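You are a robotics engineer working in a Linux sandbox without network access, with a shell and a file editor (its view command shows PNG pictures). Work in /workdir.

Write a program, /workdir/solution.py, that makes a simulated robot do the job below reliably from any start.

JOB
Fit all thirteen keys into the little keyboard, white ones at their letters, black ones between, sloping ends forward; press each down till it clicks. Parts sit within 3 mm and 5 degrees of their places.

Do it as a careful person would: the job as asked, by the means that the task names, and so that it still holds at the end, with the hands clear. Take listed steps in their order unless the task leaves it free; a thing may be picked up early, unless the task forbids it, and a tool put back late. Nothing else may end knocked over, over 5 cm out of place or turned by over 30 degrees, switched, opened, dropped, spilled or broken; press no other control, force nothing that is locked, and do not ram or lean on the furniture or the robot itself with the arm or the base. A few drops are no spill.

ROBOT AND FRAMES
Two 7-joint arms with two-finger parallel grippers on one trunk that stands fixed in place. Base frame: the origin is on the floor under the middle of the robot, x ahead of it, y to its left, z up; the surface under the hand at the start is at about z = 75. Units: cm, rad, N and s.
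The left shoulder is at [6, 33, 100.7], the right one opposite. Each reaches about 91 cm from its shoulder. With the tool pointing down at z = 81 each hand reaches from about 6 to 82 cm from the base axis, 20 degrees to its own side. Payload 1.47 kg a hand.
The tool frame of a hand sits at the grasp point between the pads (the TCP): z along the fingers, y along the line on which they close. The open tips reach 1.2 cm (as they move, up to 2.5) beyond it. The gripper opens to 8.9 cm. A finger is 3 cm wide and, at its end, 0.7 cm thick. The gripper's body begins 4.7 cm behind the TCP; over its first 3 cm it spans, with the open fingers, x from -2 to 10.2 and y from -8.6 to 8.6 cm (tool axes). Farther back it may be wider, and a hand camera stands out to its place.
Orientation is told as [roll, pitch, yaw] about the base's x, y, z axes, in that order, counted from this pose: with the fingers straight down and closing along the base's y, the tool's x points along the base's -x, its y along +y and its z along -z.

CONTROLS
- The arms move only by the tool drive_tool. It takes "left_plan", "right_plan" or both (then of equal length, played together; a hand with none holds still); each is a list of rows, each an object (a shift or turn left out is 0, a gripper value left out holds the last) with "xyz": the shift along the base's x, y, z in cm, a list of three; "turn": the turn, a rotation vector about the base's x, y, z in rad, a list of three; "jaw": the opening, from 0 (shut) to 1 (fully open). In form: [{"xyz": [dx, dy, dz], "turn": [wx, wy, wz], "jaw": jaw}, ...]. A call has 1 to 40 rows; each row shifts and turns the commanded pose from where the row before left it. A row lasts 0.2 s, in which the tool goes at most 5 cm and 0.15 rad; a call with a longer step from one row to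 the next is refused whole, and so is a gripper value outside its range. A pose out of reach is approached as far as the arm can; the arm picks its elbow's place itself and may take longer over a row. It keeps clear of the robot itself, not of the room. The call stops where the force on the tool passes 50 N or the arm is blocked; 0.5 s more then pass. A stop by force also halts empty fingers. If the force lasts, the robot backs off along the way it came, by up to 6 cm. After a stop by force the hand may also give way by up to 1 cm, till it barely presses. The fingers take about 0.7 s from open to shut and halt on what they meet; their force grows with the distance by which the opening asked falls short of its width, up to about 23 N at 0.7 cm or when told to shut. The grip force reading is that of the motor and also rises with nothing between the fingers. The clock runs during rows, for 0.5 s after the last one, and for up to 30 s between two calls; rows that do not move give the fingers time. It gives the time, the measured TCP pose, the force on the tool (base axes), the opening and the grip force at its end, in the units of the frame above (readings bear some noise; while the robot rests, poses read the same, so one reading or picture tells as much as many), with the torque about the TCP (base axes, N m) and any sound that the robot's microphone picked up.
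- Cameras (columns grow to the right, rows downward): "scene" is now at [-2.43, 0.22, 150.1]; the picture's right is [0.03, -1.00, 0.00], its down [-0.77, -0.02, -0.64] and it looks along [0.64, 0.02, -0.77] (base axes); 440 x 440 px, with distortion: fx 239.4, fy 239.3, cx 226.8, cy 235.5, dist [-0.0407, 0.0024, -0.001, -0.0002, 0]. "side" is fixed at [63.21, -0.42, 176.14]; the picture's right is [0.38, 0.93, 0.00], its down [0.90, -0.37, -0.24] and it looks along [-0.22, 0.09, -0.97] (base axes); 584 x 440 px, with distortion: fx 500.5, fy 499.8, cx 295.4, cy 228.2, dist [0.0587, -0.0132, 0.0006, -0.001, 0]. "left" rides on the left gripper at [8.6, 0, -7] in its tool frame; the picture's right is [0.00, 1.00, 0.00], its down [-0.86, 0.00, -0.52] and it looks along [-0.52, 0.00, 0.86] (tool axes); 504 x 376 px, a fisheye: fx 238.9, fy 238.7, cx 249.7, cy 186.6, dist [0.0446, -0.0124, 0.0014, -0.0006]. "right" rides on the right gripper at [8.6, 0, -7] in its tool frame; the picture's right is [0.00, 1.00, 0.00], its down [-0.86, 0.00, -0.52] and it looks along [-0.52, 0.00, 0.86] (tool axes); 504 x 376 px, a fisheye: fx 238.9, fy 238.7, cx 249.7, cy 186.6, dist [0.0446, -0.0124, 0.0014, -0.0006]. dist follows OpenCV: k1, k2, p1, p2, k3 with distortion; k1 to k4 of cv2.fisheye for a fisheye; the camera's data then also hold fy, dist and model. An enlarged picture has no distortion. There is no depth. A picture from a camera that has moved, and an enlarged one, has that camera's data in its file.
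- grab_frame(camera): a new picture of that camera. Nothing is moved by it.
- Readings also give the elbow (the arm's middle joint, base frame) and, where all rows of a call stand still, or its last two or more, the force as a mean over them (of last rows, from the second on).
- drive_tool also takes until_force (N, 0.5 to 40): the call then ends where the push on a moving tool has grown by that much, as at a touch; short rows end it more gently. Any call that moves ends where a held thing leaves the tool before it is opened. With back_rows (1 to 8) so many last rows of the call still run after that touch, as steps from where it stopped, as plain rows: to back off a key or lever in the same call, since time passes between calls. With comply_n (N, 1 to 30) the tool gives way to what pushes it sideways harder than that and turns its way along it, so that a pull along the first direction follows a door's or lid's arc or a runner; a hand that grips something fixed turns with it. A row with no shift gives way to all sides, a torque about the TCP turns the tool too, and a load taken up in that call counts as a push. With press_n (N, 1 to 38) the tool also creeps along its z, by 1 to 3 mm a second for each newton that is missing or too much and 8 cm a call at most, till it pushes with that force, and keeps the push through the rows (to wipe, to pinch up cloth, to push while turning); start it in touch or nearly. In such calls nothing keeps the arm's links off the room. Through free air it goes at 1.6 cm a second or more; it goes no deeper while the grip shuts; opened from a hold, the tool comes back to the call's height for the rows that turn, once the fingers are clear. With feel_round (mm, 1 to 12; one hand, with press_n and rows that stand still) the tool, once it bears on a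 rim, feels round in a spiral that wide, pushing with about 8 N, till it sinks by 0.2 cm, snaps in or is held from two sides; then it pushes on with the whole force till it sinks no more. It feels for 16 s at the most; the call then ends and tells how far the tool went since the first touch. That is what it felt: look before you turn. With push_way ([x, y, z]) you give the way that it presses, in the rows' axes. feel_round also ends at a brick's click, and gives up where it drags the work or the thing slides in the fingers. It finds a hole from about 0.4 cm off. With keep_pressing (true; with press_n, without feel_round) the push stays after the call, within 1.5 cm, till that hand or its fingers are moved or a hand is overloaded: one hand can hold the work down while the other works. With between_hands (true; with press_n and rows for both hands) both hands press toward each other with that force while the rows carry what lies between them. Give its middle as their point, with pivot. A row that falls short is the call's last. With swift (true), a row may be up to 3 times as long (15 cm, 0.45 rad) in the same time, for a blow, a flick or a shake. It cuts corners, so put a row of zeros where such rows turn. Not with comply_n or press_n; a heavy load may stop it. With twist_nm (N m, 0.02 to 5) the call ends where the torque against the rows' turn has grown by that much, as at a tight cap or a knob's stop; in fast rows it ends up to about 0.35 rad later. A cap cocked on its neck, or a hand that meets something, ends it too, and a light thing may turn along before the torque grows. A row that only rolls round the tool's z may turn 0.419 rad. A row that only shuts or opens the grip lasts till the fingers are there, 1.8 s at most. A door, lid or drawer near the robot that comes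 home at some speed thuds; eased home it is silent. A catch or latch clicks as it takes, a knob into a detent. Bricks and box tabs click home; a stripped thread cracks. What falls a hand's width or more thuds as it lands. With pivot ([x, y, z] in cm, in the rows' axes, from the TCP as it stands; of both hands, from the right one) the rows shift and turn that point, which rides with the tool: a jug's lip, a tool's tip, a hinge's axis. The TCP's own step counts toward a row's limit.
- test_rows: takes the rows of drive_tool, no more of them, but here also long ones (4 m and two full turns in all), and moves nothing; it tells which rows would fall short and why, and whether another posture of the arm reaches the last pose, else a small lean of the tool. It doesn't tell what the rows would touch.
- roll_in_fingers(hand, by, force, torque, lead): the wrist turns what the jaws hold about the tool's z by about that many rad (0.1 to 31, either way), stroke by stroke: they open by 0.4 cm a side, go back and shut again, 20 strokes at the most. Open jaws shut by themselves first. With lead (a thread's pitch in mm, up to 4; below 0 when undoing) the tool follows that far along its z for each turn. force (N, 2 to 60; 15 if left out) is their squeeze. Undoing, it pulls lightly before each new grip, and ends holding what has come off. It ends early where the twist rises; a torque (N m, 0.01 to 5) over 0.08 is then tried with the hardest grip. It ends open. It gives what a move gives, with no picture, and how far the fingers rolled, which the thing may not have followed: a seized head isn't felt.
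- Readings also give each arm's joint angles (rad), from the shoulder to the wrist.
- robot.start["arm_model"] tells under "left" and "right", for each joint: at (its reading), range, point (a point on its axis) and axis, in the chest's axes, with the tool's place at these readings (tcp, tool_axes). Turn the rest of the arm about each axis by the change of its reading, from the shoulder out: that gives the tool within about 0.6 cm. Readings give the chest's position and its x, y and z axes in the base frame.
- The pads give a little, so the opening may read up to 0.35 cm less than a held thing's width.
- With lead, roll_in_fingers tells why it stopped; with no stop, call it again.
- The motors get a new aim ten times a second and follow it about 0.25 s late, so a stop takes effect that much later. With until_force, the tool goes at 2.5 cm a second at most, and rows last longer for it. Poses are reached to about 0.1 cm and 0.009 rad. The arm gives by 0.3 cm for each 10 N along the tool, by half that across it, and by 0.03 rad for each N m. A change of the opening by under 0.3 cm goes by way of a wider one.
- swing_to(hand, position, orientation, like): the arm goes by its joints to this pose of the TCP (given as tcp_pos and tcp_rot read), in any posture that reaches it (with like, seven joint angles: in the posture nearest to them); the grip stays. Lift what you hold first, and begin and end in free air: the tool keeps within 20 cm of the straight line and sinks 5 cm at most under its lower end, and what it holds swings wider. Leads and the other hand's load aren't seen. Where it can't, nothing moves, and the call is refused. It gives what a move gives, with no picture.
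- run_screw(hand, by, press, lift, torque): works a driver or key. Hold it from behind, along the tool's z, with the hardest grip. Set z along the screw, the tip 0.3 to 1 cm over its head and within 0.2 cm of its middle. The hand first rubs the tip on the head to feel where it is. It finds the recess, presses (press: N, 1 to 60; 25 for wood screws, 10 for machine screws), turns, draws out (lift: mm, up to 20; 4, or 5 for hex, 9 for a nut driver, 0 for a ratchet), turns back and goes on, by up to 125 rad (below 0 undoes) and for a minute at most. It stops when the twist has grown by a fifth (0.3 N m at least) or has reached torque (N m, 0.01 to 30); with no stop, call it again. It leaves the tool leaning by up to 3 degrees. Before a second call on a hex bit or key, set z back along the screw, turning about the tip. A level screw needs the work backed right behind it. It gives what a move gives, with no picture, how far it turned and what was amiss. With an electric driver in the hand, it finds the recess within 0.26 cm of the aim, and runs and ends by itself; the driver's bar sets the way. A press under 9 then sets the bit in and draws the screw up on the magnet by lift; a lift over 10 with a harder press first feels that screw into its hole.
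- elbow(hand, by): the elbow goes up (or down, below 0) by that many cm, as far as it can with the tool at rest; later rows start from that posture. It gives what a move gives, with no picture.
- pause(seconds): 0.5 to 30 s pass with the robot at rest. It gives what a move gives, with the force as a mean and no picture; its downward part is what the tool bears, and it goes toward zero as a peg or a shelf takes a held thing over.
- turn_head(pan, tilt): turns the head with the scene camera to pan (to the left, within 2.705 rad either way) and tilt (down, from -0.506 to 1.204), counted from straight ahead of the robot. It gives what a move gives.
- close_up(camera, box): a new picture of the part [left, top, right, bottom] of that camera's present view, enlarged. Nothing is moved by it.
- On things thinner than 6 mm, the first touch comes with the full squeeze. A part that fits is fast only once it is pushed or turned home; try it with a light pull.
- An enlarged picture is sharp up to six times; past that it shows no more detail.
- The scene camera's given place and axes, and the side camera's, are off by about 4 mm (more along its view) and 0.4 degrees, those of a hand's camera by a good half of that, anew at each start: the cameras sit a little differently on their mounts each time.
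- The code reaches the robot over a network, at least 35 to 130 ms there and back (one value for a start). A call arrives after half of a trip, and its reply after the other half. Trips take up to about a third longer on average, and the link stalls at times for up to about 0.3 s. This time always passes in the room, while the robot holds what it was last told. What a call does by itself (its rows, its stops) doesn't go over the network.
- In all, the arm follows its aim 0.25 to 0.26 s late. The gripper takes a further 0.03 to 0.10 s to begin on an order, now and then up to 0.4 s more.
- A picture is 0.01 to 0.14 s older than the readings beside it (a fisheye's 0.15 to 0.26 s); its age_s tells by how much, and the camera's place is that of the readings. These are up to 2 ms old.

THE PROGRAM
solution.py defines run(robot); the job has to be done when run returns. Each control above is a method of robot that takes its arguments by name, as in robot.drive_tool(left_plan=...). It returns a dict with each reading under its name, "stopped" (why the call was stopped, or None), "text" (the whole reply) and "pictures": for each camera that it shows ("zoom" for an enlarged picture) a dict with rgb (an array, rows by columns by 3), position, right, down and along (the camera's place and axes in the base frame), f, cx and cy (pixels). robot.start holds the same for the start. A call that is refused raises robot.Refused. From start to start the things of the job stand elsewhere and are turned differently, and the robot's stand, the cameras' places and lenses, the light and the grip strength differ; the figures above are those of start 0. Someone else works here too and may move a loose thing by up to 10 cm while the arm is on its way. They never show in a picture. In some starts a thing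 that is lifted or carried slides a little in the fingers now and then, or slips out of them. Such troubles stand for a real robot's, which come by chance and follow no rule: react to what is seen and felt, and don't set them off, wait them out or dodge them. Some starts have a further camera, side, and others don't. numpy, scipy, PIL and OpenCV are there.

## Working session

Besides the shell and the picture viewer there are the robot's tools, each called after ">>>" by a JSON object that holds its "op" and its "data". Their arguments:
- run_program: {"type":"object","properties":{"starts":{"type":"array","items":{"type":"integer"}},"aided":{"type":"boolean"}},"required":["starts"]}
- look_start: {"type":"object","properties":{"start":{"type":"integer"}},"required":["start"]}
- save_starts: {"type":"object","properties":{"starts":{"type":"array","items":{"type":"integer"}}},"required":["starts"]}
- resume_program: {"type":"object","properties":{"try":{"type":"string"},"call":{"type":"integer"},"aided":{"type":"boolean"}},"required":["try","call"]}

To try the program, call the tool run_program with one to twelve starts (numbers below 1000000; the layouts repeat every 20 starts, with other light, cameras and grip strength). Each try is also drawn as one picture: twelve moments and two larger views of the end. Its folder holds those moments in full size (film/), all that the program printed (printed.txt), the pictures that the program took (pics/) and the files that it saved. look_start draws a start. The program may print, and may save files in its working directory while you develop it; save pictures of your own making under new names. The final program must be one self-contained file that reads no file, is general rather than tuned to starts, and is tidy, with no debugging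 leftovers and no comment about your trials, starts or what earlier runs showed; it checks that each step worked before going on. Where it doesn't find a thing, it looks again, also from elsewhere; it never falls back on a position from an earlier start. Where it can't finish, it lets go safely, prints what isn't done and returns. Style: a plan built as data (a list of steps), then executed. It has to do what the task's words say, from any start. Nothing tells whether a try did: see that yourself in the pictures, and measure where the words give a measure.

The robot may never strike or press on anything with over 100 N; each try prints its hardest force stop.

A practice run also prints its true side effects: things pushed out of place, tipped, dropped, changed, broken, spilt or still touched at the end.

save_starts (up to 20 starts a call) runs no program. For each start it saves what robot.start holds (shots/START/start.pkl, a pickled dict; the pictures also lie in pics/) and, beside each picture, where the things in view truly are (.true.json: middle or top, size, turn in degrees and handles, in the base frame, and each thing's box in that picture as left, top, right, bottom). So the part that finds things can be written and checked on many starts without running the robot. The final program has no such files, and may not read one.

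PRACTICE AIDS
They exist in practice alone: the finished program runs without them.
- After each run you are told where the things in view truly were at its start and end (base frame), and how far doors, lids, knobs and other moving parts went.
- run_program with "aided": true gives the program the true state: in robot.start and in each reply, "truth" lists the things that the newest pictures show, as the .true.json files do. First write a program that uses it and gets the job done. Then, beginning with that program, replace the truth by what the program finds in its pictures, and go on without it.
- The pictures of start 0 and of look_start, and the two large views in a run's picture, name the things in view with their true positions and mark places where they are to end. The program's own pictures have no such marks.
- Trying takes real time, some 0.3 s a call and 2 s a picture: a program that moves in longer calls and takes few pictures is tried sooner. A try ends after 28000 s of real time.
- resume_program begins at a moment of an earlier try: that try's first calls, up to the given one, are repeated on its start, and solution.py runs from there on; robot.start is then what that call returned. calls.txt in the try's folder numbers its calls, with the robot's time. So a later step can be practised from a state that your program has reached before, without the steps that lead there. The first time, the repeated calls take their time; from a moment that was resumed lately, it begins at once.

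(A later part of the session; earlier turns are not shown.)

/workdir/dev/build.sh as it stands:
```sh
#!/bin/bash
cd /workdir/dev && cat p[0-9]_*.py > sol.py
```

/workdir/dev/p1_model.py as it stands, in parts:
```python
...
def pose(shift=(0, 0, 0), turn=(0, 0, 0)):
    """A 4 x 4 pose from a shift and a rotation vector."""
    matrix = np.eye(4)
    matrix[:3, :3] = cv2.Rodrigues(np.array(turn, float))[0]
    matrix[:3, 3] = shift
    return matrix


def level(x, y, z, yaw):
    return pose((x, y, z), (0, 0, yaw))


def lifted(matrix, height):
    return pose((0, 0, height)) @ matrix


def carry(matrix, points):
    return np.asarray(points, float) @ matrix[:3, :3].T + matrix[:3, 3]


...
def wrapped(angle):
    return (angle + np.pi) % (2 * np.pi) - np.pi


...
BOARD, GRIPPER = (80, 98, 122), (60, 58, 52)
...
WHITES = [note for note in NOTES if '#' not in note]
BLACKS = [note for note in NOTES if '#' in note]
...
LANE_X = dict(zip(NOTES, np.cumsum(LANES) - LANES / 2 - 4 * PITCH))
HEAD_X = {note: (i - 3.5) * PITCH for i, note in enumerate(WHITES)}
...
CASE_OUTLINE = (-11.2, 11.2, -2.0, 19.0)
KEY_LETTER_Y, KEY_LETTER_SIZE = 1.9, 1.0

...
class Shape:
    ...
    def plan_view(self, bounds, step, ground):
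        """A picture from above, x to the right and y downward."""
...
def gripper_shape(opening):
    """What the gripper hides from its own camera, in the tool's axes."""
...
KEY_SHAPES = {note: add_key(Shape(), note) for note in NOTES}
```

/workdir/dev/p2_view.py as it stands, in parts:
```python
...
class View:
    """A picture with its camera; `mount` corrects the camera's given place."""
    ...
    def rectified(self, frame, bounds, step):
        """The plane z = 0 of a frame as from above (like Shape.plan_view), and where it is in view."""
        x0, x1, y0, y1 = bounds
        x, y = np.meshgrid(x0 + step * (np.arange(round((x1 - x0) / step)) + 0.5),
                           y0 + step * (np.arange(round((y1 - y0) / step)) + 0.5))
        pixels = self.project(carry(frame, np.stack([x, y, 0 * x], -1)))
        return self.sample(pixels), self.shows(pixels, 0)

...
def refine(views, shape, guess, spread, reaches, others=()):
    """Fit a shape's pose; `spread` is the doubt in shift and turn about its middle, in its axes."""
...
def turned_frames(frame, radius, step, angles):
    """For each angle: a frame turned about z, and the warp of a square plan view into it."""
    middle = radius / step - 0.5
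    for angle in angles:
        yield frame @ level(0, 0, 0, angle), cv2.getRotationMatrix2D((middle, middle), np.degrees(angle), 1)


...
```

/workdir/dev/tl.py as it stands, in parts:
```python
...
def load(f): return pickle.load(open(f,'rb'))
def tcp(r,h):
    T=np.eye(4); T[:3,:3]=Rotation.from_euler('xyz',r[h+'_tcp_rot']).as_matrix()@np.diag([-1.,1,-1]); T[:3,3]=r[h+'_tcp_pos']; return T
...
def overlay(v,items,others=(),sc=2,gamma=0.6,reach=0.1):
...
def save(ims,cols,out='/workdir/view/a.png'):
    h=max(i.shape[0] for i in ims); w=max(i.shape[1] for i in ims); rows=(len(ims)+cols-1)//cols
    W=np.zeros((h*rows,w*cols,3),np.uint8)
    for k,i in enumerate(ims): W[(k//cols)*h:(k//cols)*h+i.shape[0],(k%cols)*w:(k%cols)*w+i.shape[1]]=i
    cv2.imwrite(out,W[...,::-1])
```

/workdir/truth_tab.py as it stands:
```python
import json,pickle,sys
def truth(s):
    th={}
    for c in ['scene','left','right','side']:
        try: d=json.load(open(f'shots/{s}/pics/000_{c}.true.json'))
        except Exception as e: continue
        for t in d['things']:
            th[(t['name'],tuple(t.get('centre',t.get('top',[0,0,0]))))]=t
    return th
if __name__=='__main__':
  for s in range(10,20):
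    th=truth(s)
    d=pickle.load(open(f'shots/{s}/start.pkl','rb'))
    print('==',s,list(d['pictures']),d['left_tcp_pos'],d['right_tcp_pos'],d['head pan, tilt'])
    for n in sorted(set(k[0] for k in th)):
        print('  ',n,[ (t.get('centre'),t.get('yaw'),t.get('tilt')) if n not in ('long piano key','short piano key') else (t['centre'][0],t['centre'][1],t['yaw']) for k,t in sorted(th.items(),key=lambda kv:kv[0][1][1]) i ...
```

View /workdir/view/a.png

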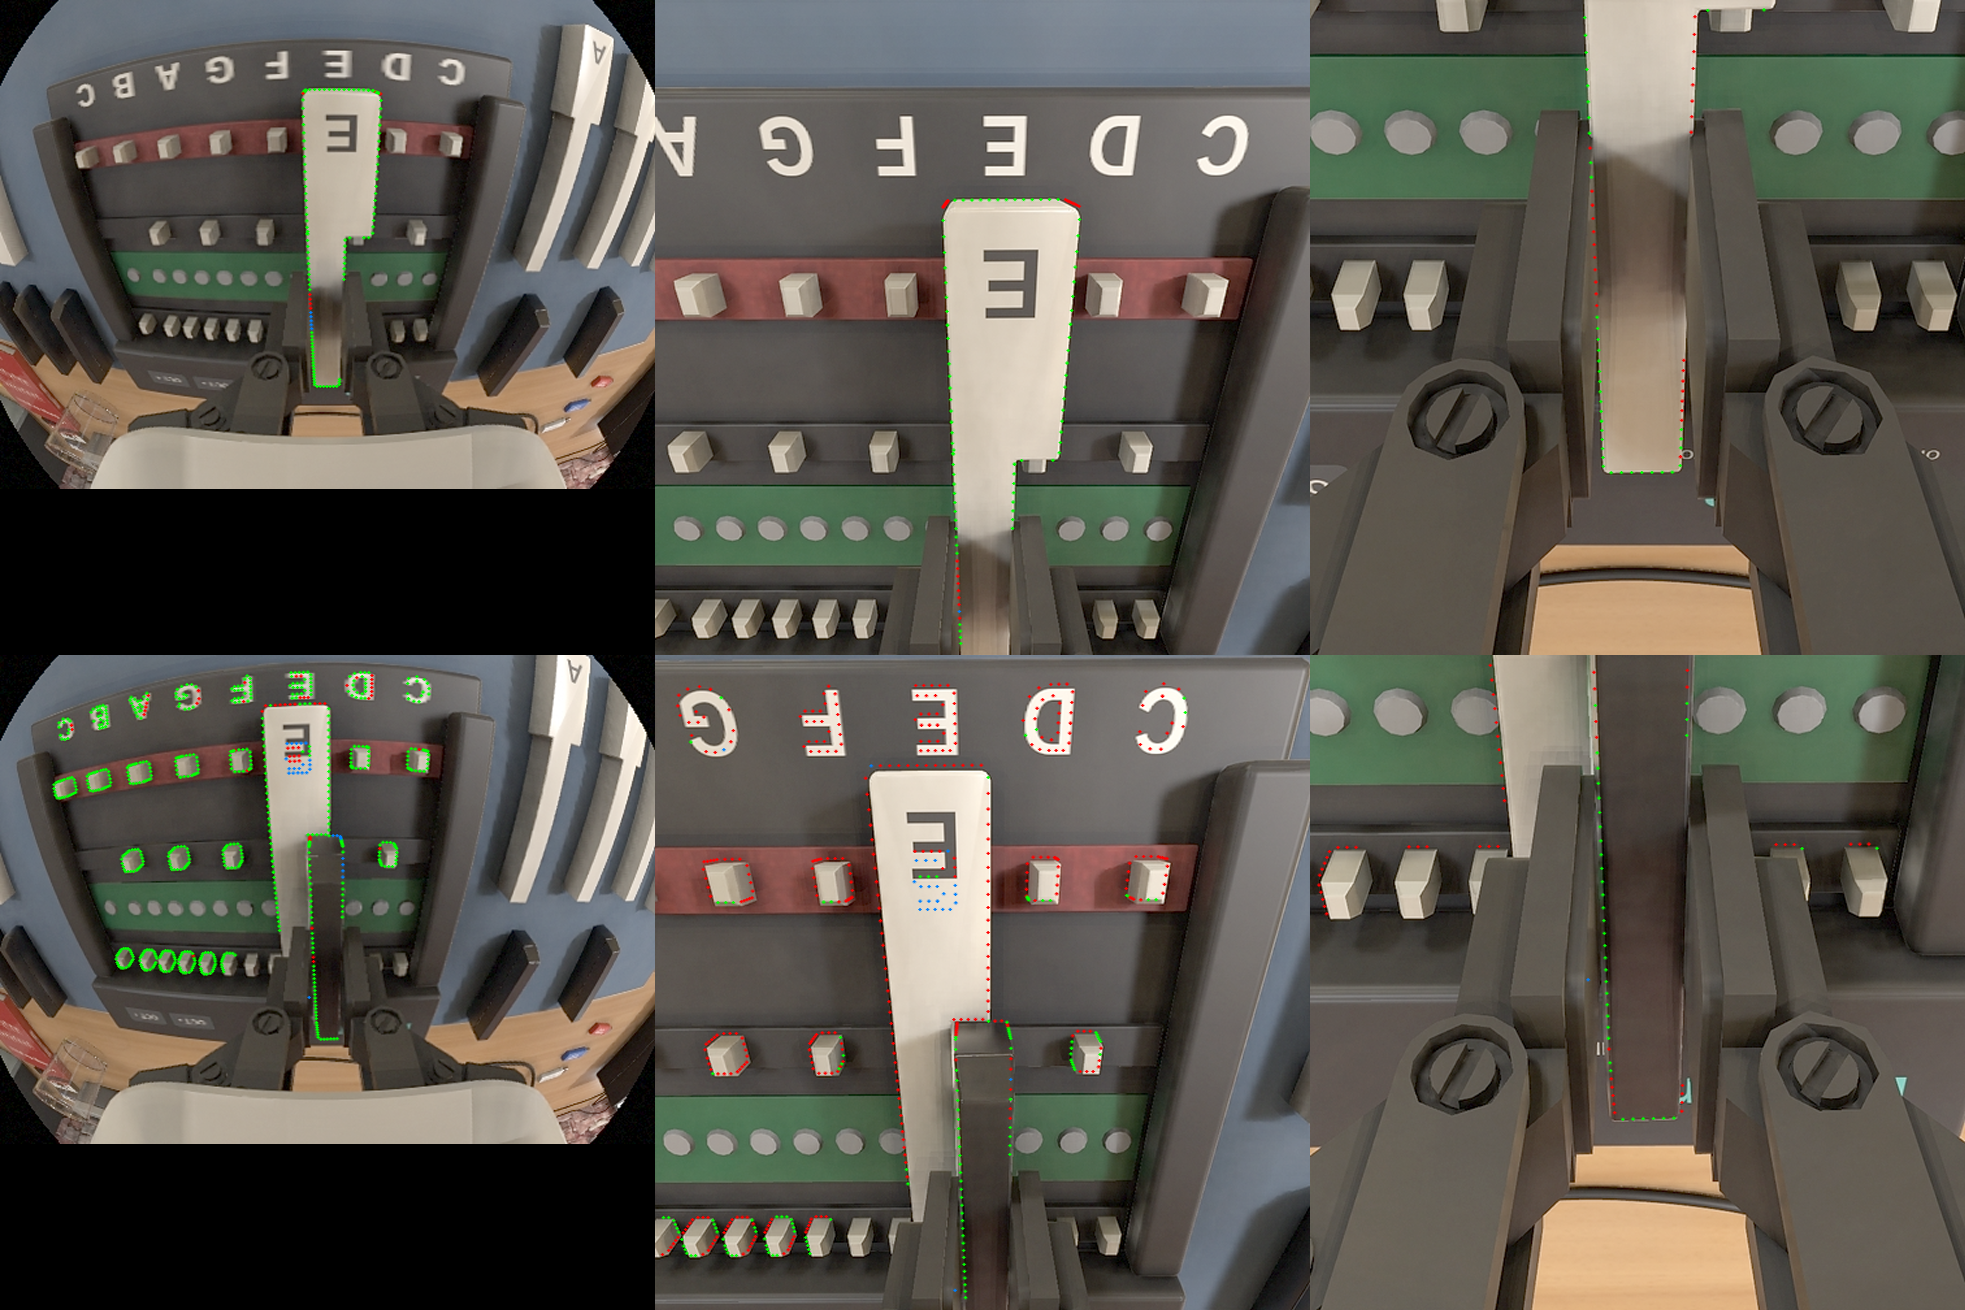

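```bash
cd /workdir/dev && sed -i 's/KEY_LETTER_Y, KEY_LETTER_SIZE = 1.9, 1.0/KEY_LETTER_Y, KEY_LETTER_SIZE = 1.215, 1.07/' p1_model.py && cat > p3_spot.py <<'EOF'


def middle_of(shape):
    return (shape.corners.min(0) + shape.corners.max(0)) / 2


def spot_bars(view, frame, radius, white, ground):
    """Level frames at light or dark bars as long as a key, with y along the bar, clearest first."""
    step, length = 0.25, 13 if white else 8.5
    raised = lifted(frame, 1.7)
    picture, shown = view.rectified(raised, (-radius, radius, -radius, radius), step)
    if white:
        value = np.log(picture[..., :2].min(2) + 12)
    else:
        value = -np.log(np.minimum(picture[..., 2], ground[2]) + 12)
    angles = np.radians(np.arange(0, 180, 4))
    scores = []
    for _, warp in turned_frames(frame, radius, step, angles):
        core = cv2.blur(cv2.warpAffine(value, warp, value.shape, borderMode=cv2.BORDER_REPLICATE), (3, 3))
        flanks = [np.min([np.roll(core, side * gap, 1) for gap in (5, 7, 9)], 0) for side in (1, -1)]
        ridge = np.tanh(np.maximum(core - np.maximum(*flanks), 0) / 0.4)
        bar = cv2.blur(ridge, (1, int(length / step)))
        beyond = cv2.blur(ridge, (1, 8))
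        gap = int((length / 2 + 2.5) / step)
        bar -= 0.15 * (np.roll(beyond, gap, 0) + np.roll(beyond, -gap, 0))
        scores.append(cv2.warpAffine(bar, warp, value.shape, flags=cv2.INTER_LINEAR | cv2.WARP_INVERSE_MAP))
    best, which = np.max(scores, 0) * shown, np.argmax(scores, 0)
    rows, columns = np.nonzero((best == ndimage.maximum_filter(best, 9)) & (best > 0.5))
    return [frame @ level((column + 0.5) * step - radius, (row + 0.5) * step - radius, 0, angles[which[row, column]])
            for row, column in sorted(zip(rows, columns), key=lambda at: -best[at])]


def match_top(view, note, placed, bounds, slack, step):
    """Match part of a white key's plan view within `slack`: the score and the shifted pose."""
    template = KEY_SHAPES[note].plan_view(bounds, step, BOARD)[..., 0]
    wider = np.add(bounds, (-slack[0], slack[0], -slack[1], slack[1]))
    picture, _ = view.rectified(placed @ pose((0, 0, 1.8)), wider, step)
    scores = cv2.matchTemplate(picture[..., 0], cv2.GaussianBlur(template, (0, 0), 0.8), cv2.TM_CCOEFF_NORMED)
    _, score, _, (column, row) = cv2.minMaxLoc(scores)
    return score, placed @ pose((column * step - slack[0], row * step - slack[1], 0))


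def letter_score(view, note, placed):
    x = HEAD_X[note] - LANE_X[note]
    return match_top(view, note, placed, (x - 0.75, x + 0.75, KEY_LETTER_Y - 0.8, KEY_LETTER_Y + 0.8),
                     (0.15, 0.15), 0.05)[0]


def read_key(views, note, bar, others=(), height_doubt=0.05):
    """Fit one key to a bar both ways round: (score, pose) for each, the better first."""
    shape = KEY_SHAPES[note]
    spread = (0.5, 0.5, height_doubt, 0, 0, 0.06)
    results = []
    for yaw in (0, np.pi):
        guess = bar @ level(0, 0, 0, yaw) @ pose((0, -middle_of(shape)[1], 0))
        if note in WHITES:
            _, guess = match_top(views[0], note, guess, (-2, 2, -0.6, 14.6), (0.8, 1.5), 0.1)
            placed, support = refine(views, shape, guess, spread, (0.3, 0.15, 0.1), others)
            results.append(((support + letter_score(views[-1], note, placed)) / 2, placed))
        else:
            placed, support = refine(views, shape, guess, spread, (0.9, 0.5, 0.25, 0.12), others)
            results.append((support, placed))
    return sorted(results, key=lambda result: -result[0])
EOF
./build.sh && cat > t4.py <<'EOF'
from tl import *
ims=[]
for s in map(int,sys.argv[1:]):
    d=load(f'/workdir/shots/{s}/start.pkl'); th=truth(s); kb=[t for k,t in th.items() if k[0]=='little keyboard'][0]
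    for c,sg in [('left',1),('right',-1)]:
        v=View(d['pictures'][c],clutter=[(gripper_shape(8.9),tcp(d,c))]); t=time.time()
        fr=pose((kb['centre'][0],kb['centre'][1]+sg*24,75.8)); items=[]; out=[]
        for white in (True,False):
            bars=spot_bars(v,fr,26,white,np.array(BOARD)*1.0)
            for b in bars:
                notes=WHITES if white else BLACKS[:1]
                rs=[(read_key([v],n,b,height_doubt=0.4),n) for n in notes]; rs.sort(key=lambda r:-r[0][0][0])
                (sc,T),n=rs[0][0][0],rs[0][1]
                cen=carry(T,middle_of(KEY_SHAPES[n])); yaw=np.degrees(np.arctan2(T[1,0],T[0,0]))
                tt=min([t for k,t in th.items() if k[0]==('long' if white else 'short')+' piano key'],key=lambda t:np.linalg.norm(cen[:2]-t['centre'][:2]))
                e=np.linalg.norm(cen[:2]-tt['centre'][:2])
                out.append(f"{n}:{sc:.2f}/{(rs[1][0][0][0] if white else rs[0][0][1][0]):.2f}"+(f"({e:.1f},{np.degrees(wrapped(np.radians(yaw-tt['yaw']))):.0f})" if e<2 else '(X)'))
                items.append((KEY_SHAPES[n],T))
        print(s,c,f'{time.time()-t:.1f}s',' '.join(out))
        ims.append(overlay(v,items,sc=1.3))
save(ims[:9],3)
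EOF
python3 t4.py $(seq 0 19)
```

```text
Traceback (most recent call last):
  File "/workdir/dev/t4.py", line 4, in <module>
    d=load(f'/workdir/shots/{s}/start.pkl'); th=truth(s); kb=[t for k,t in th.items() if k[0]=='little keyboard'][0]
                                                             ~~~~~~~~~~~~~~~~~~~~~~~~~~~~~~~~~~~~~~~~~~~~~~~~~~~~^^^
IndexError: list index out of range
```

View /workdir/view/a.png

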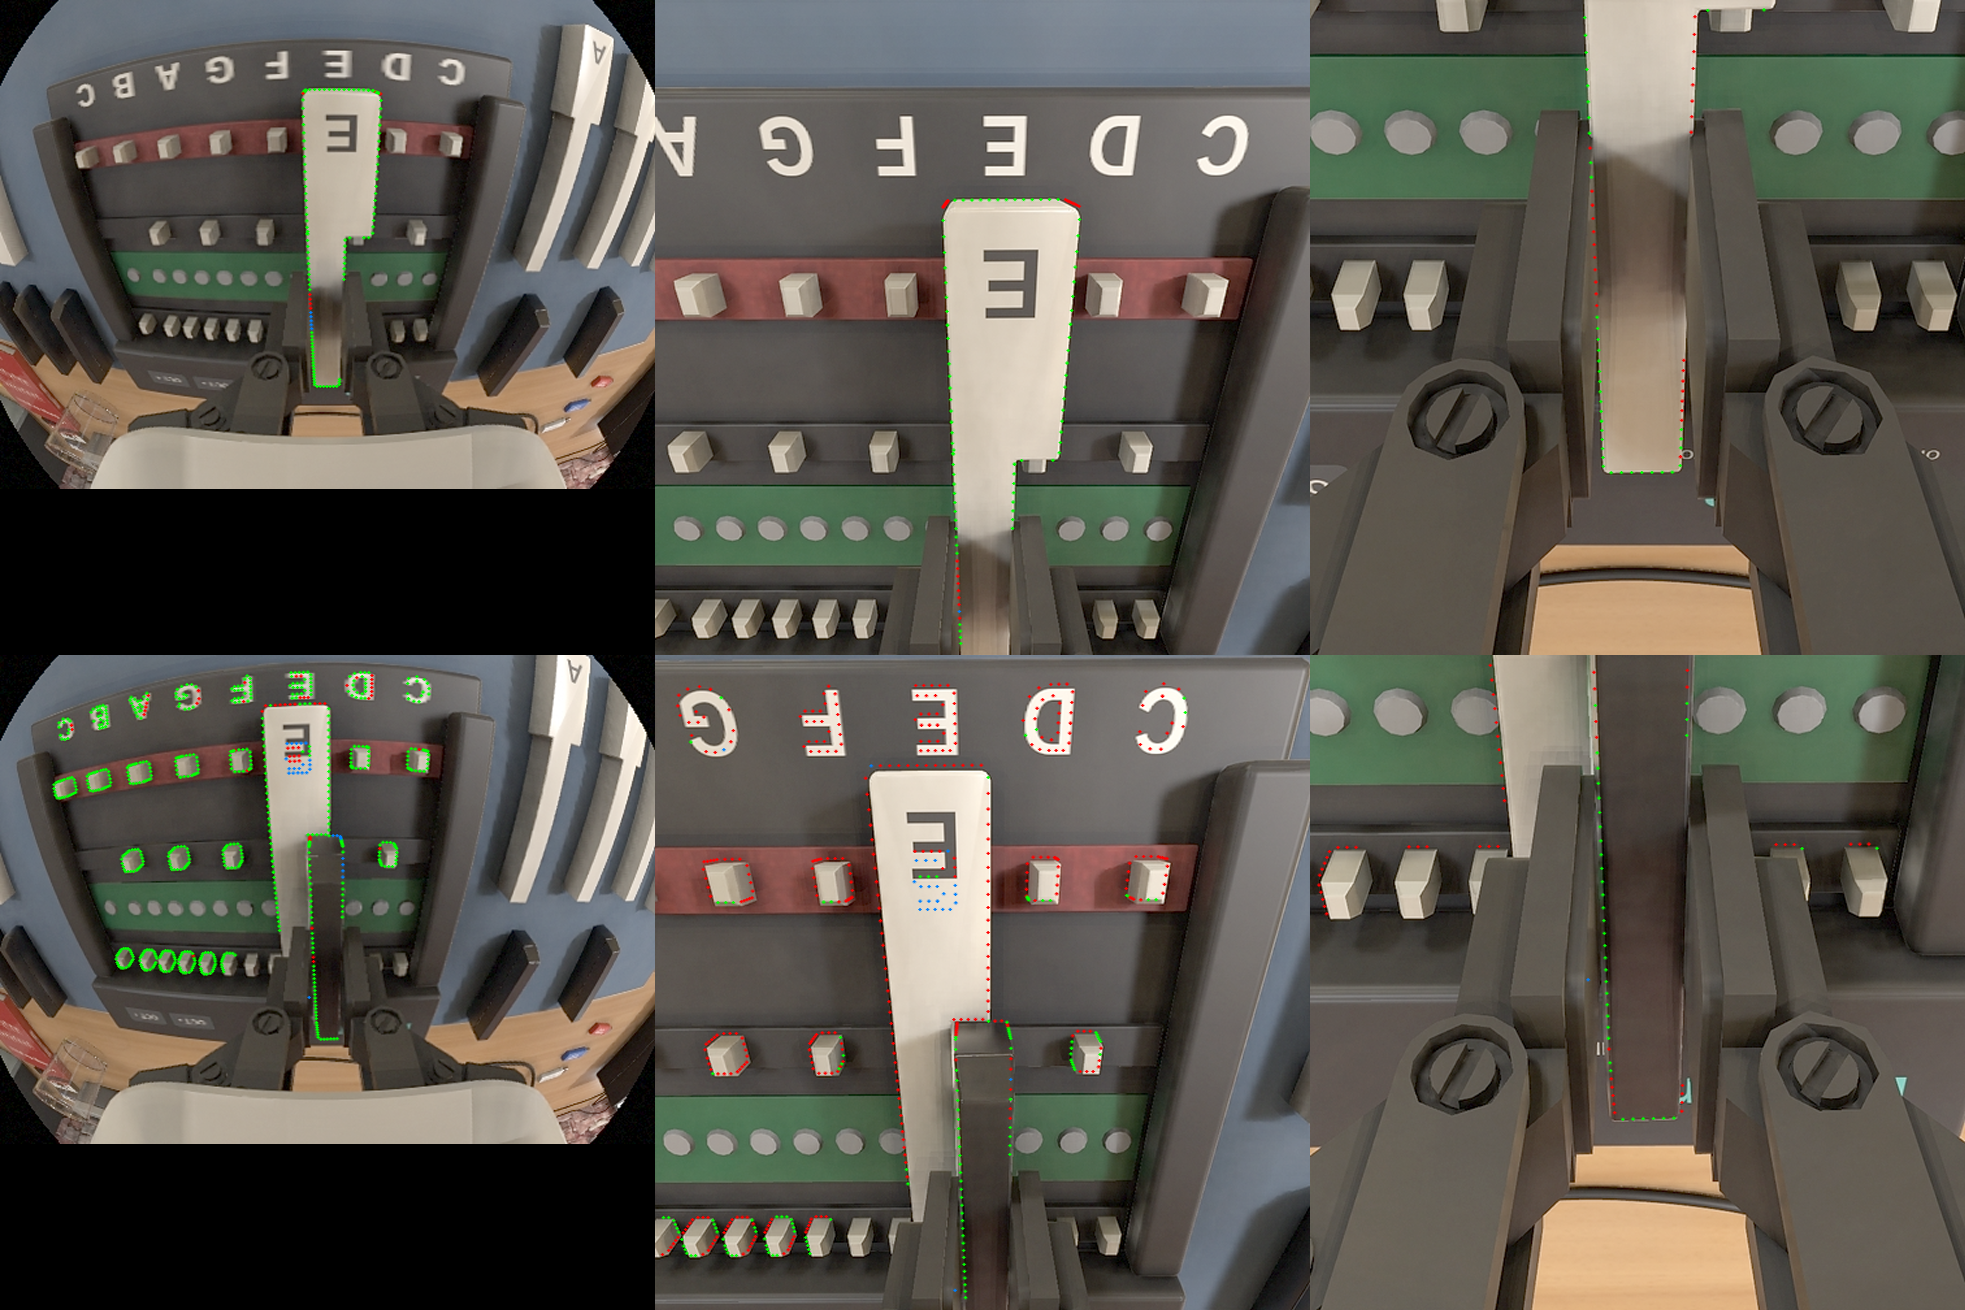

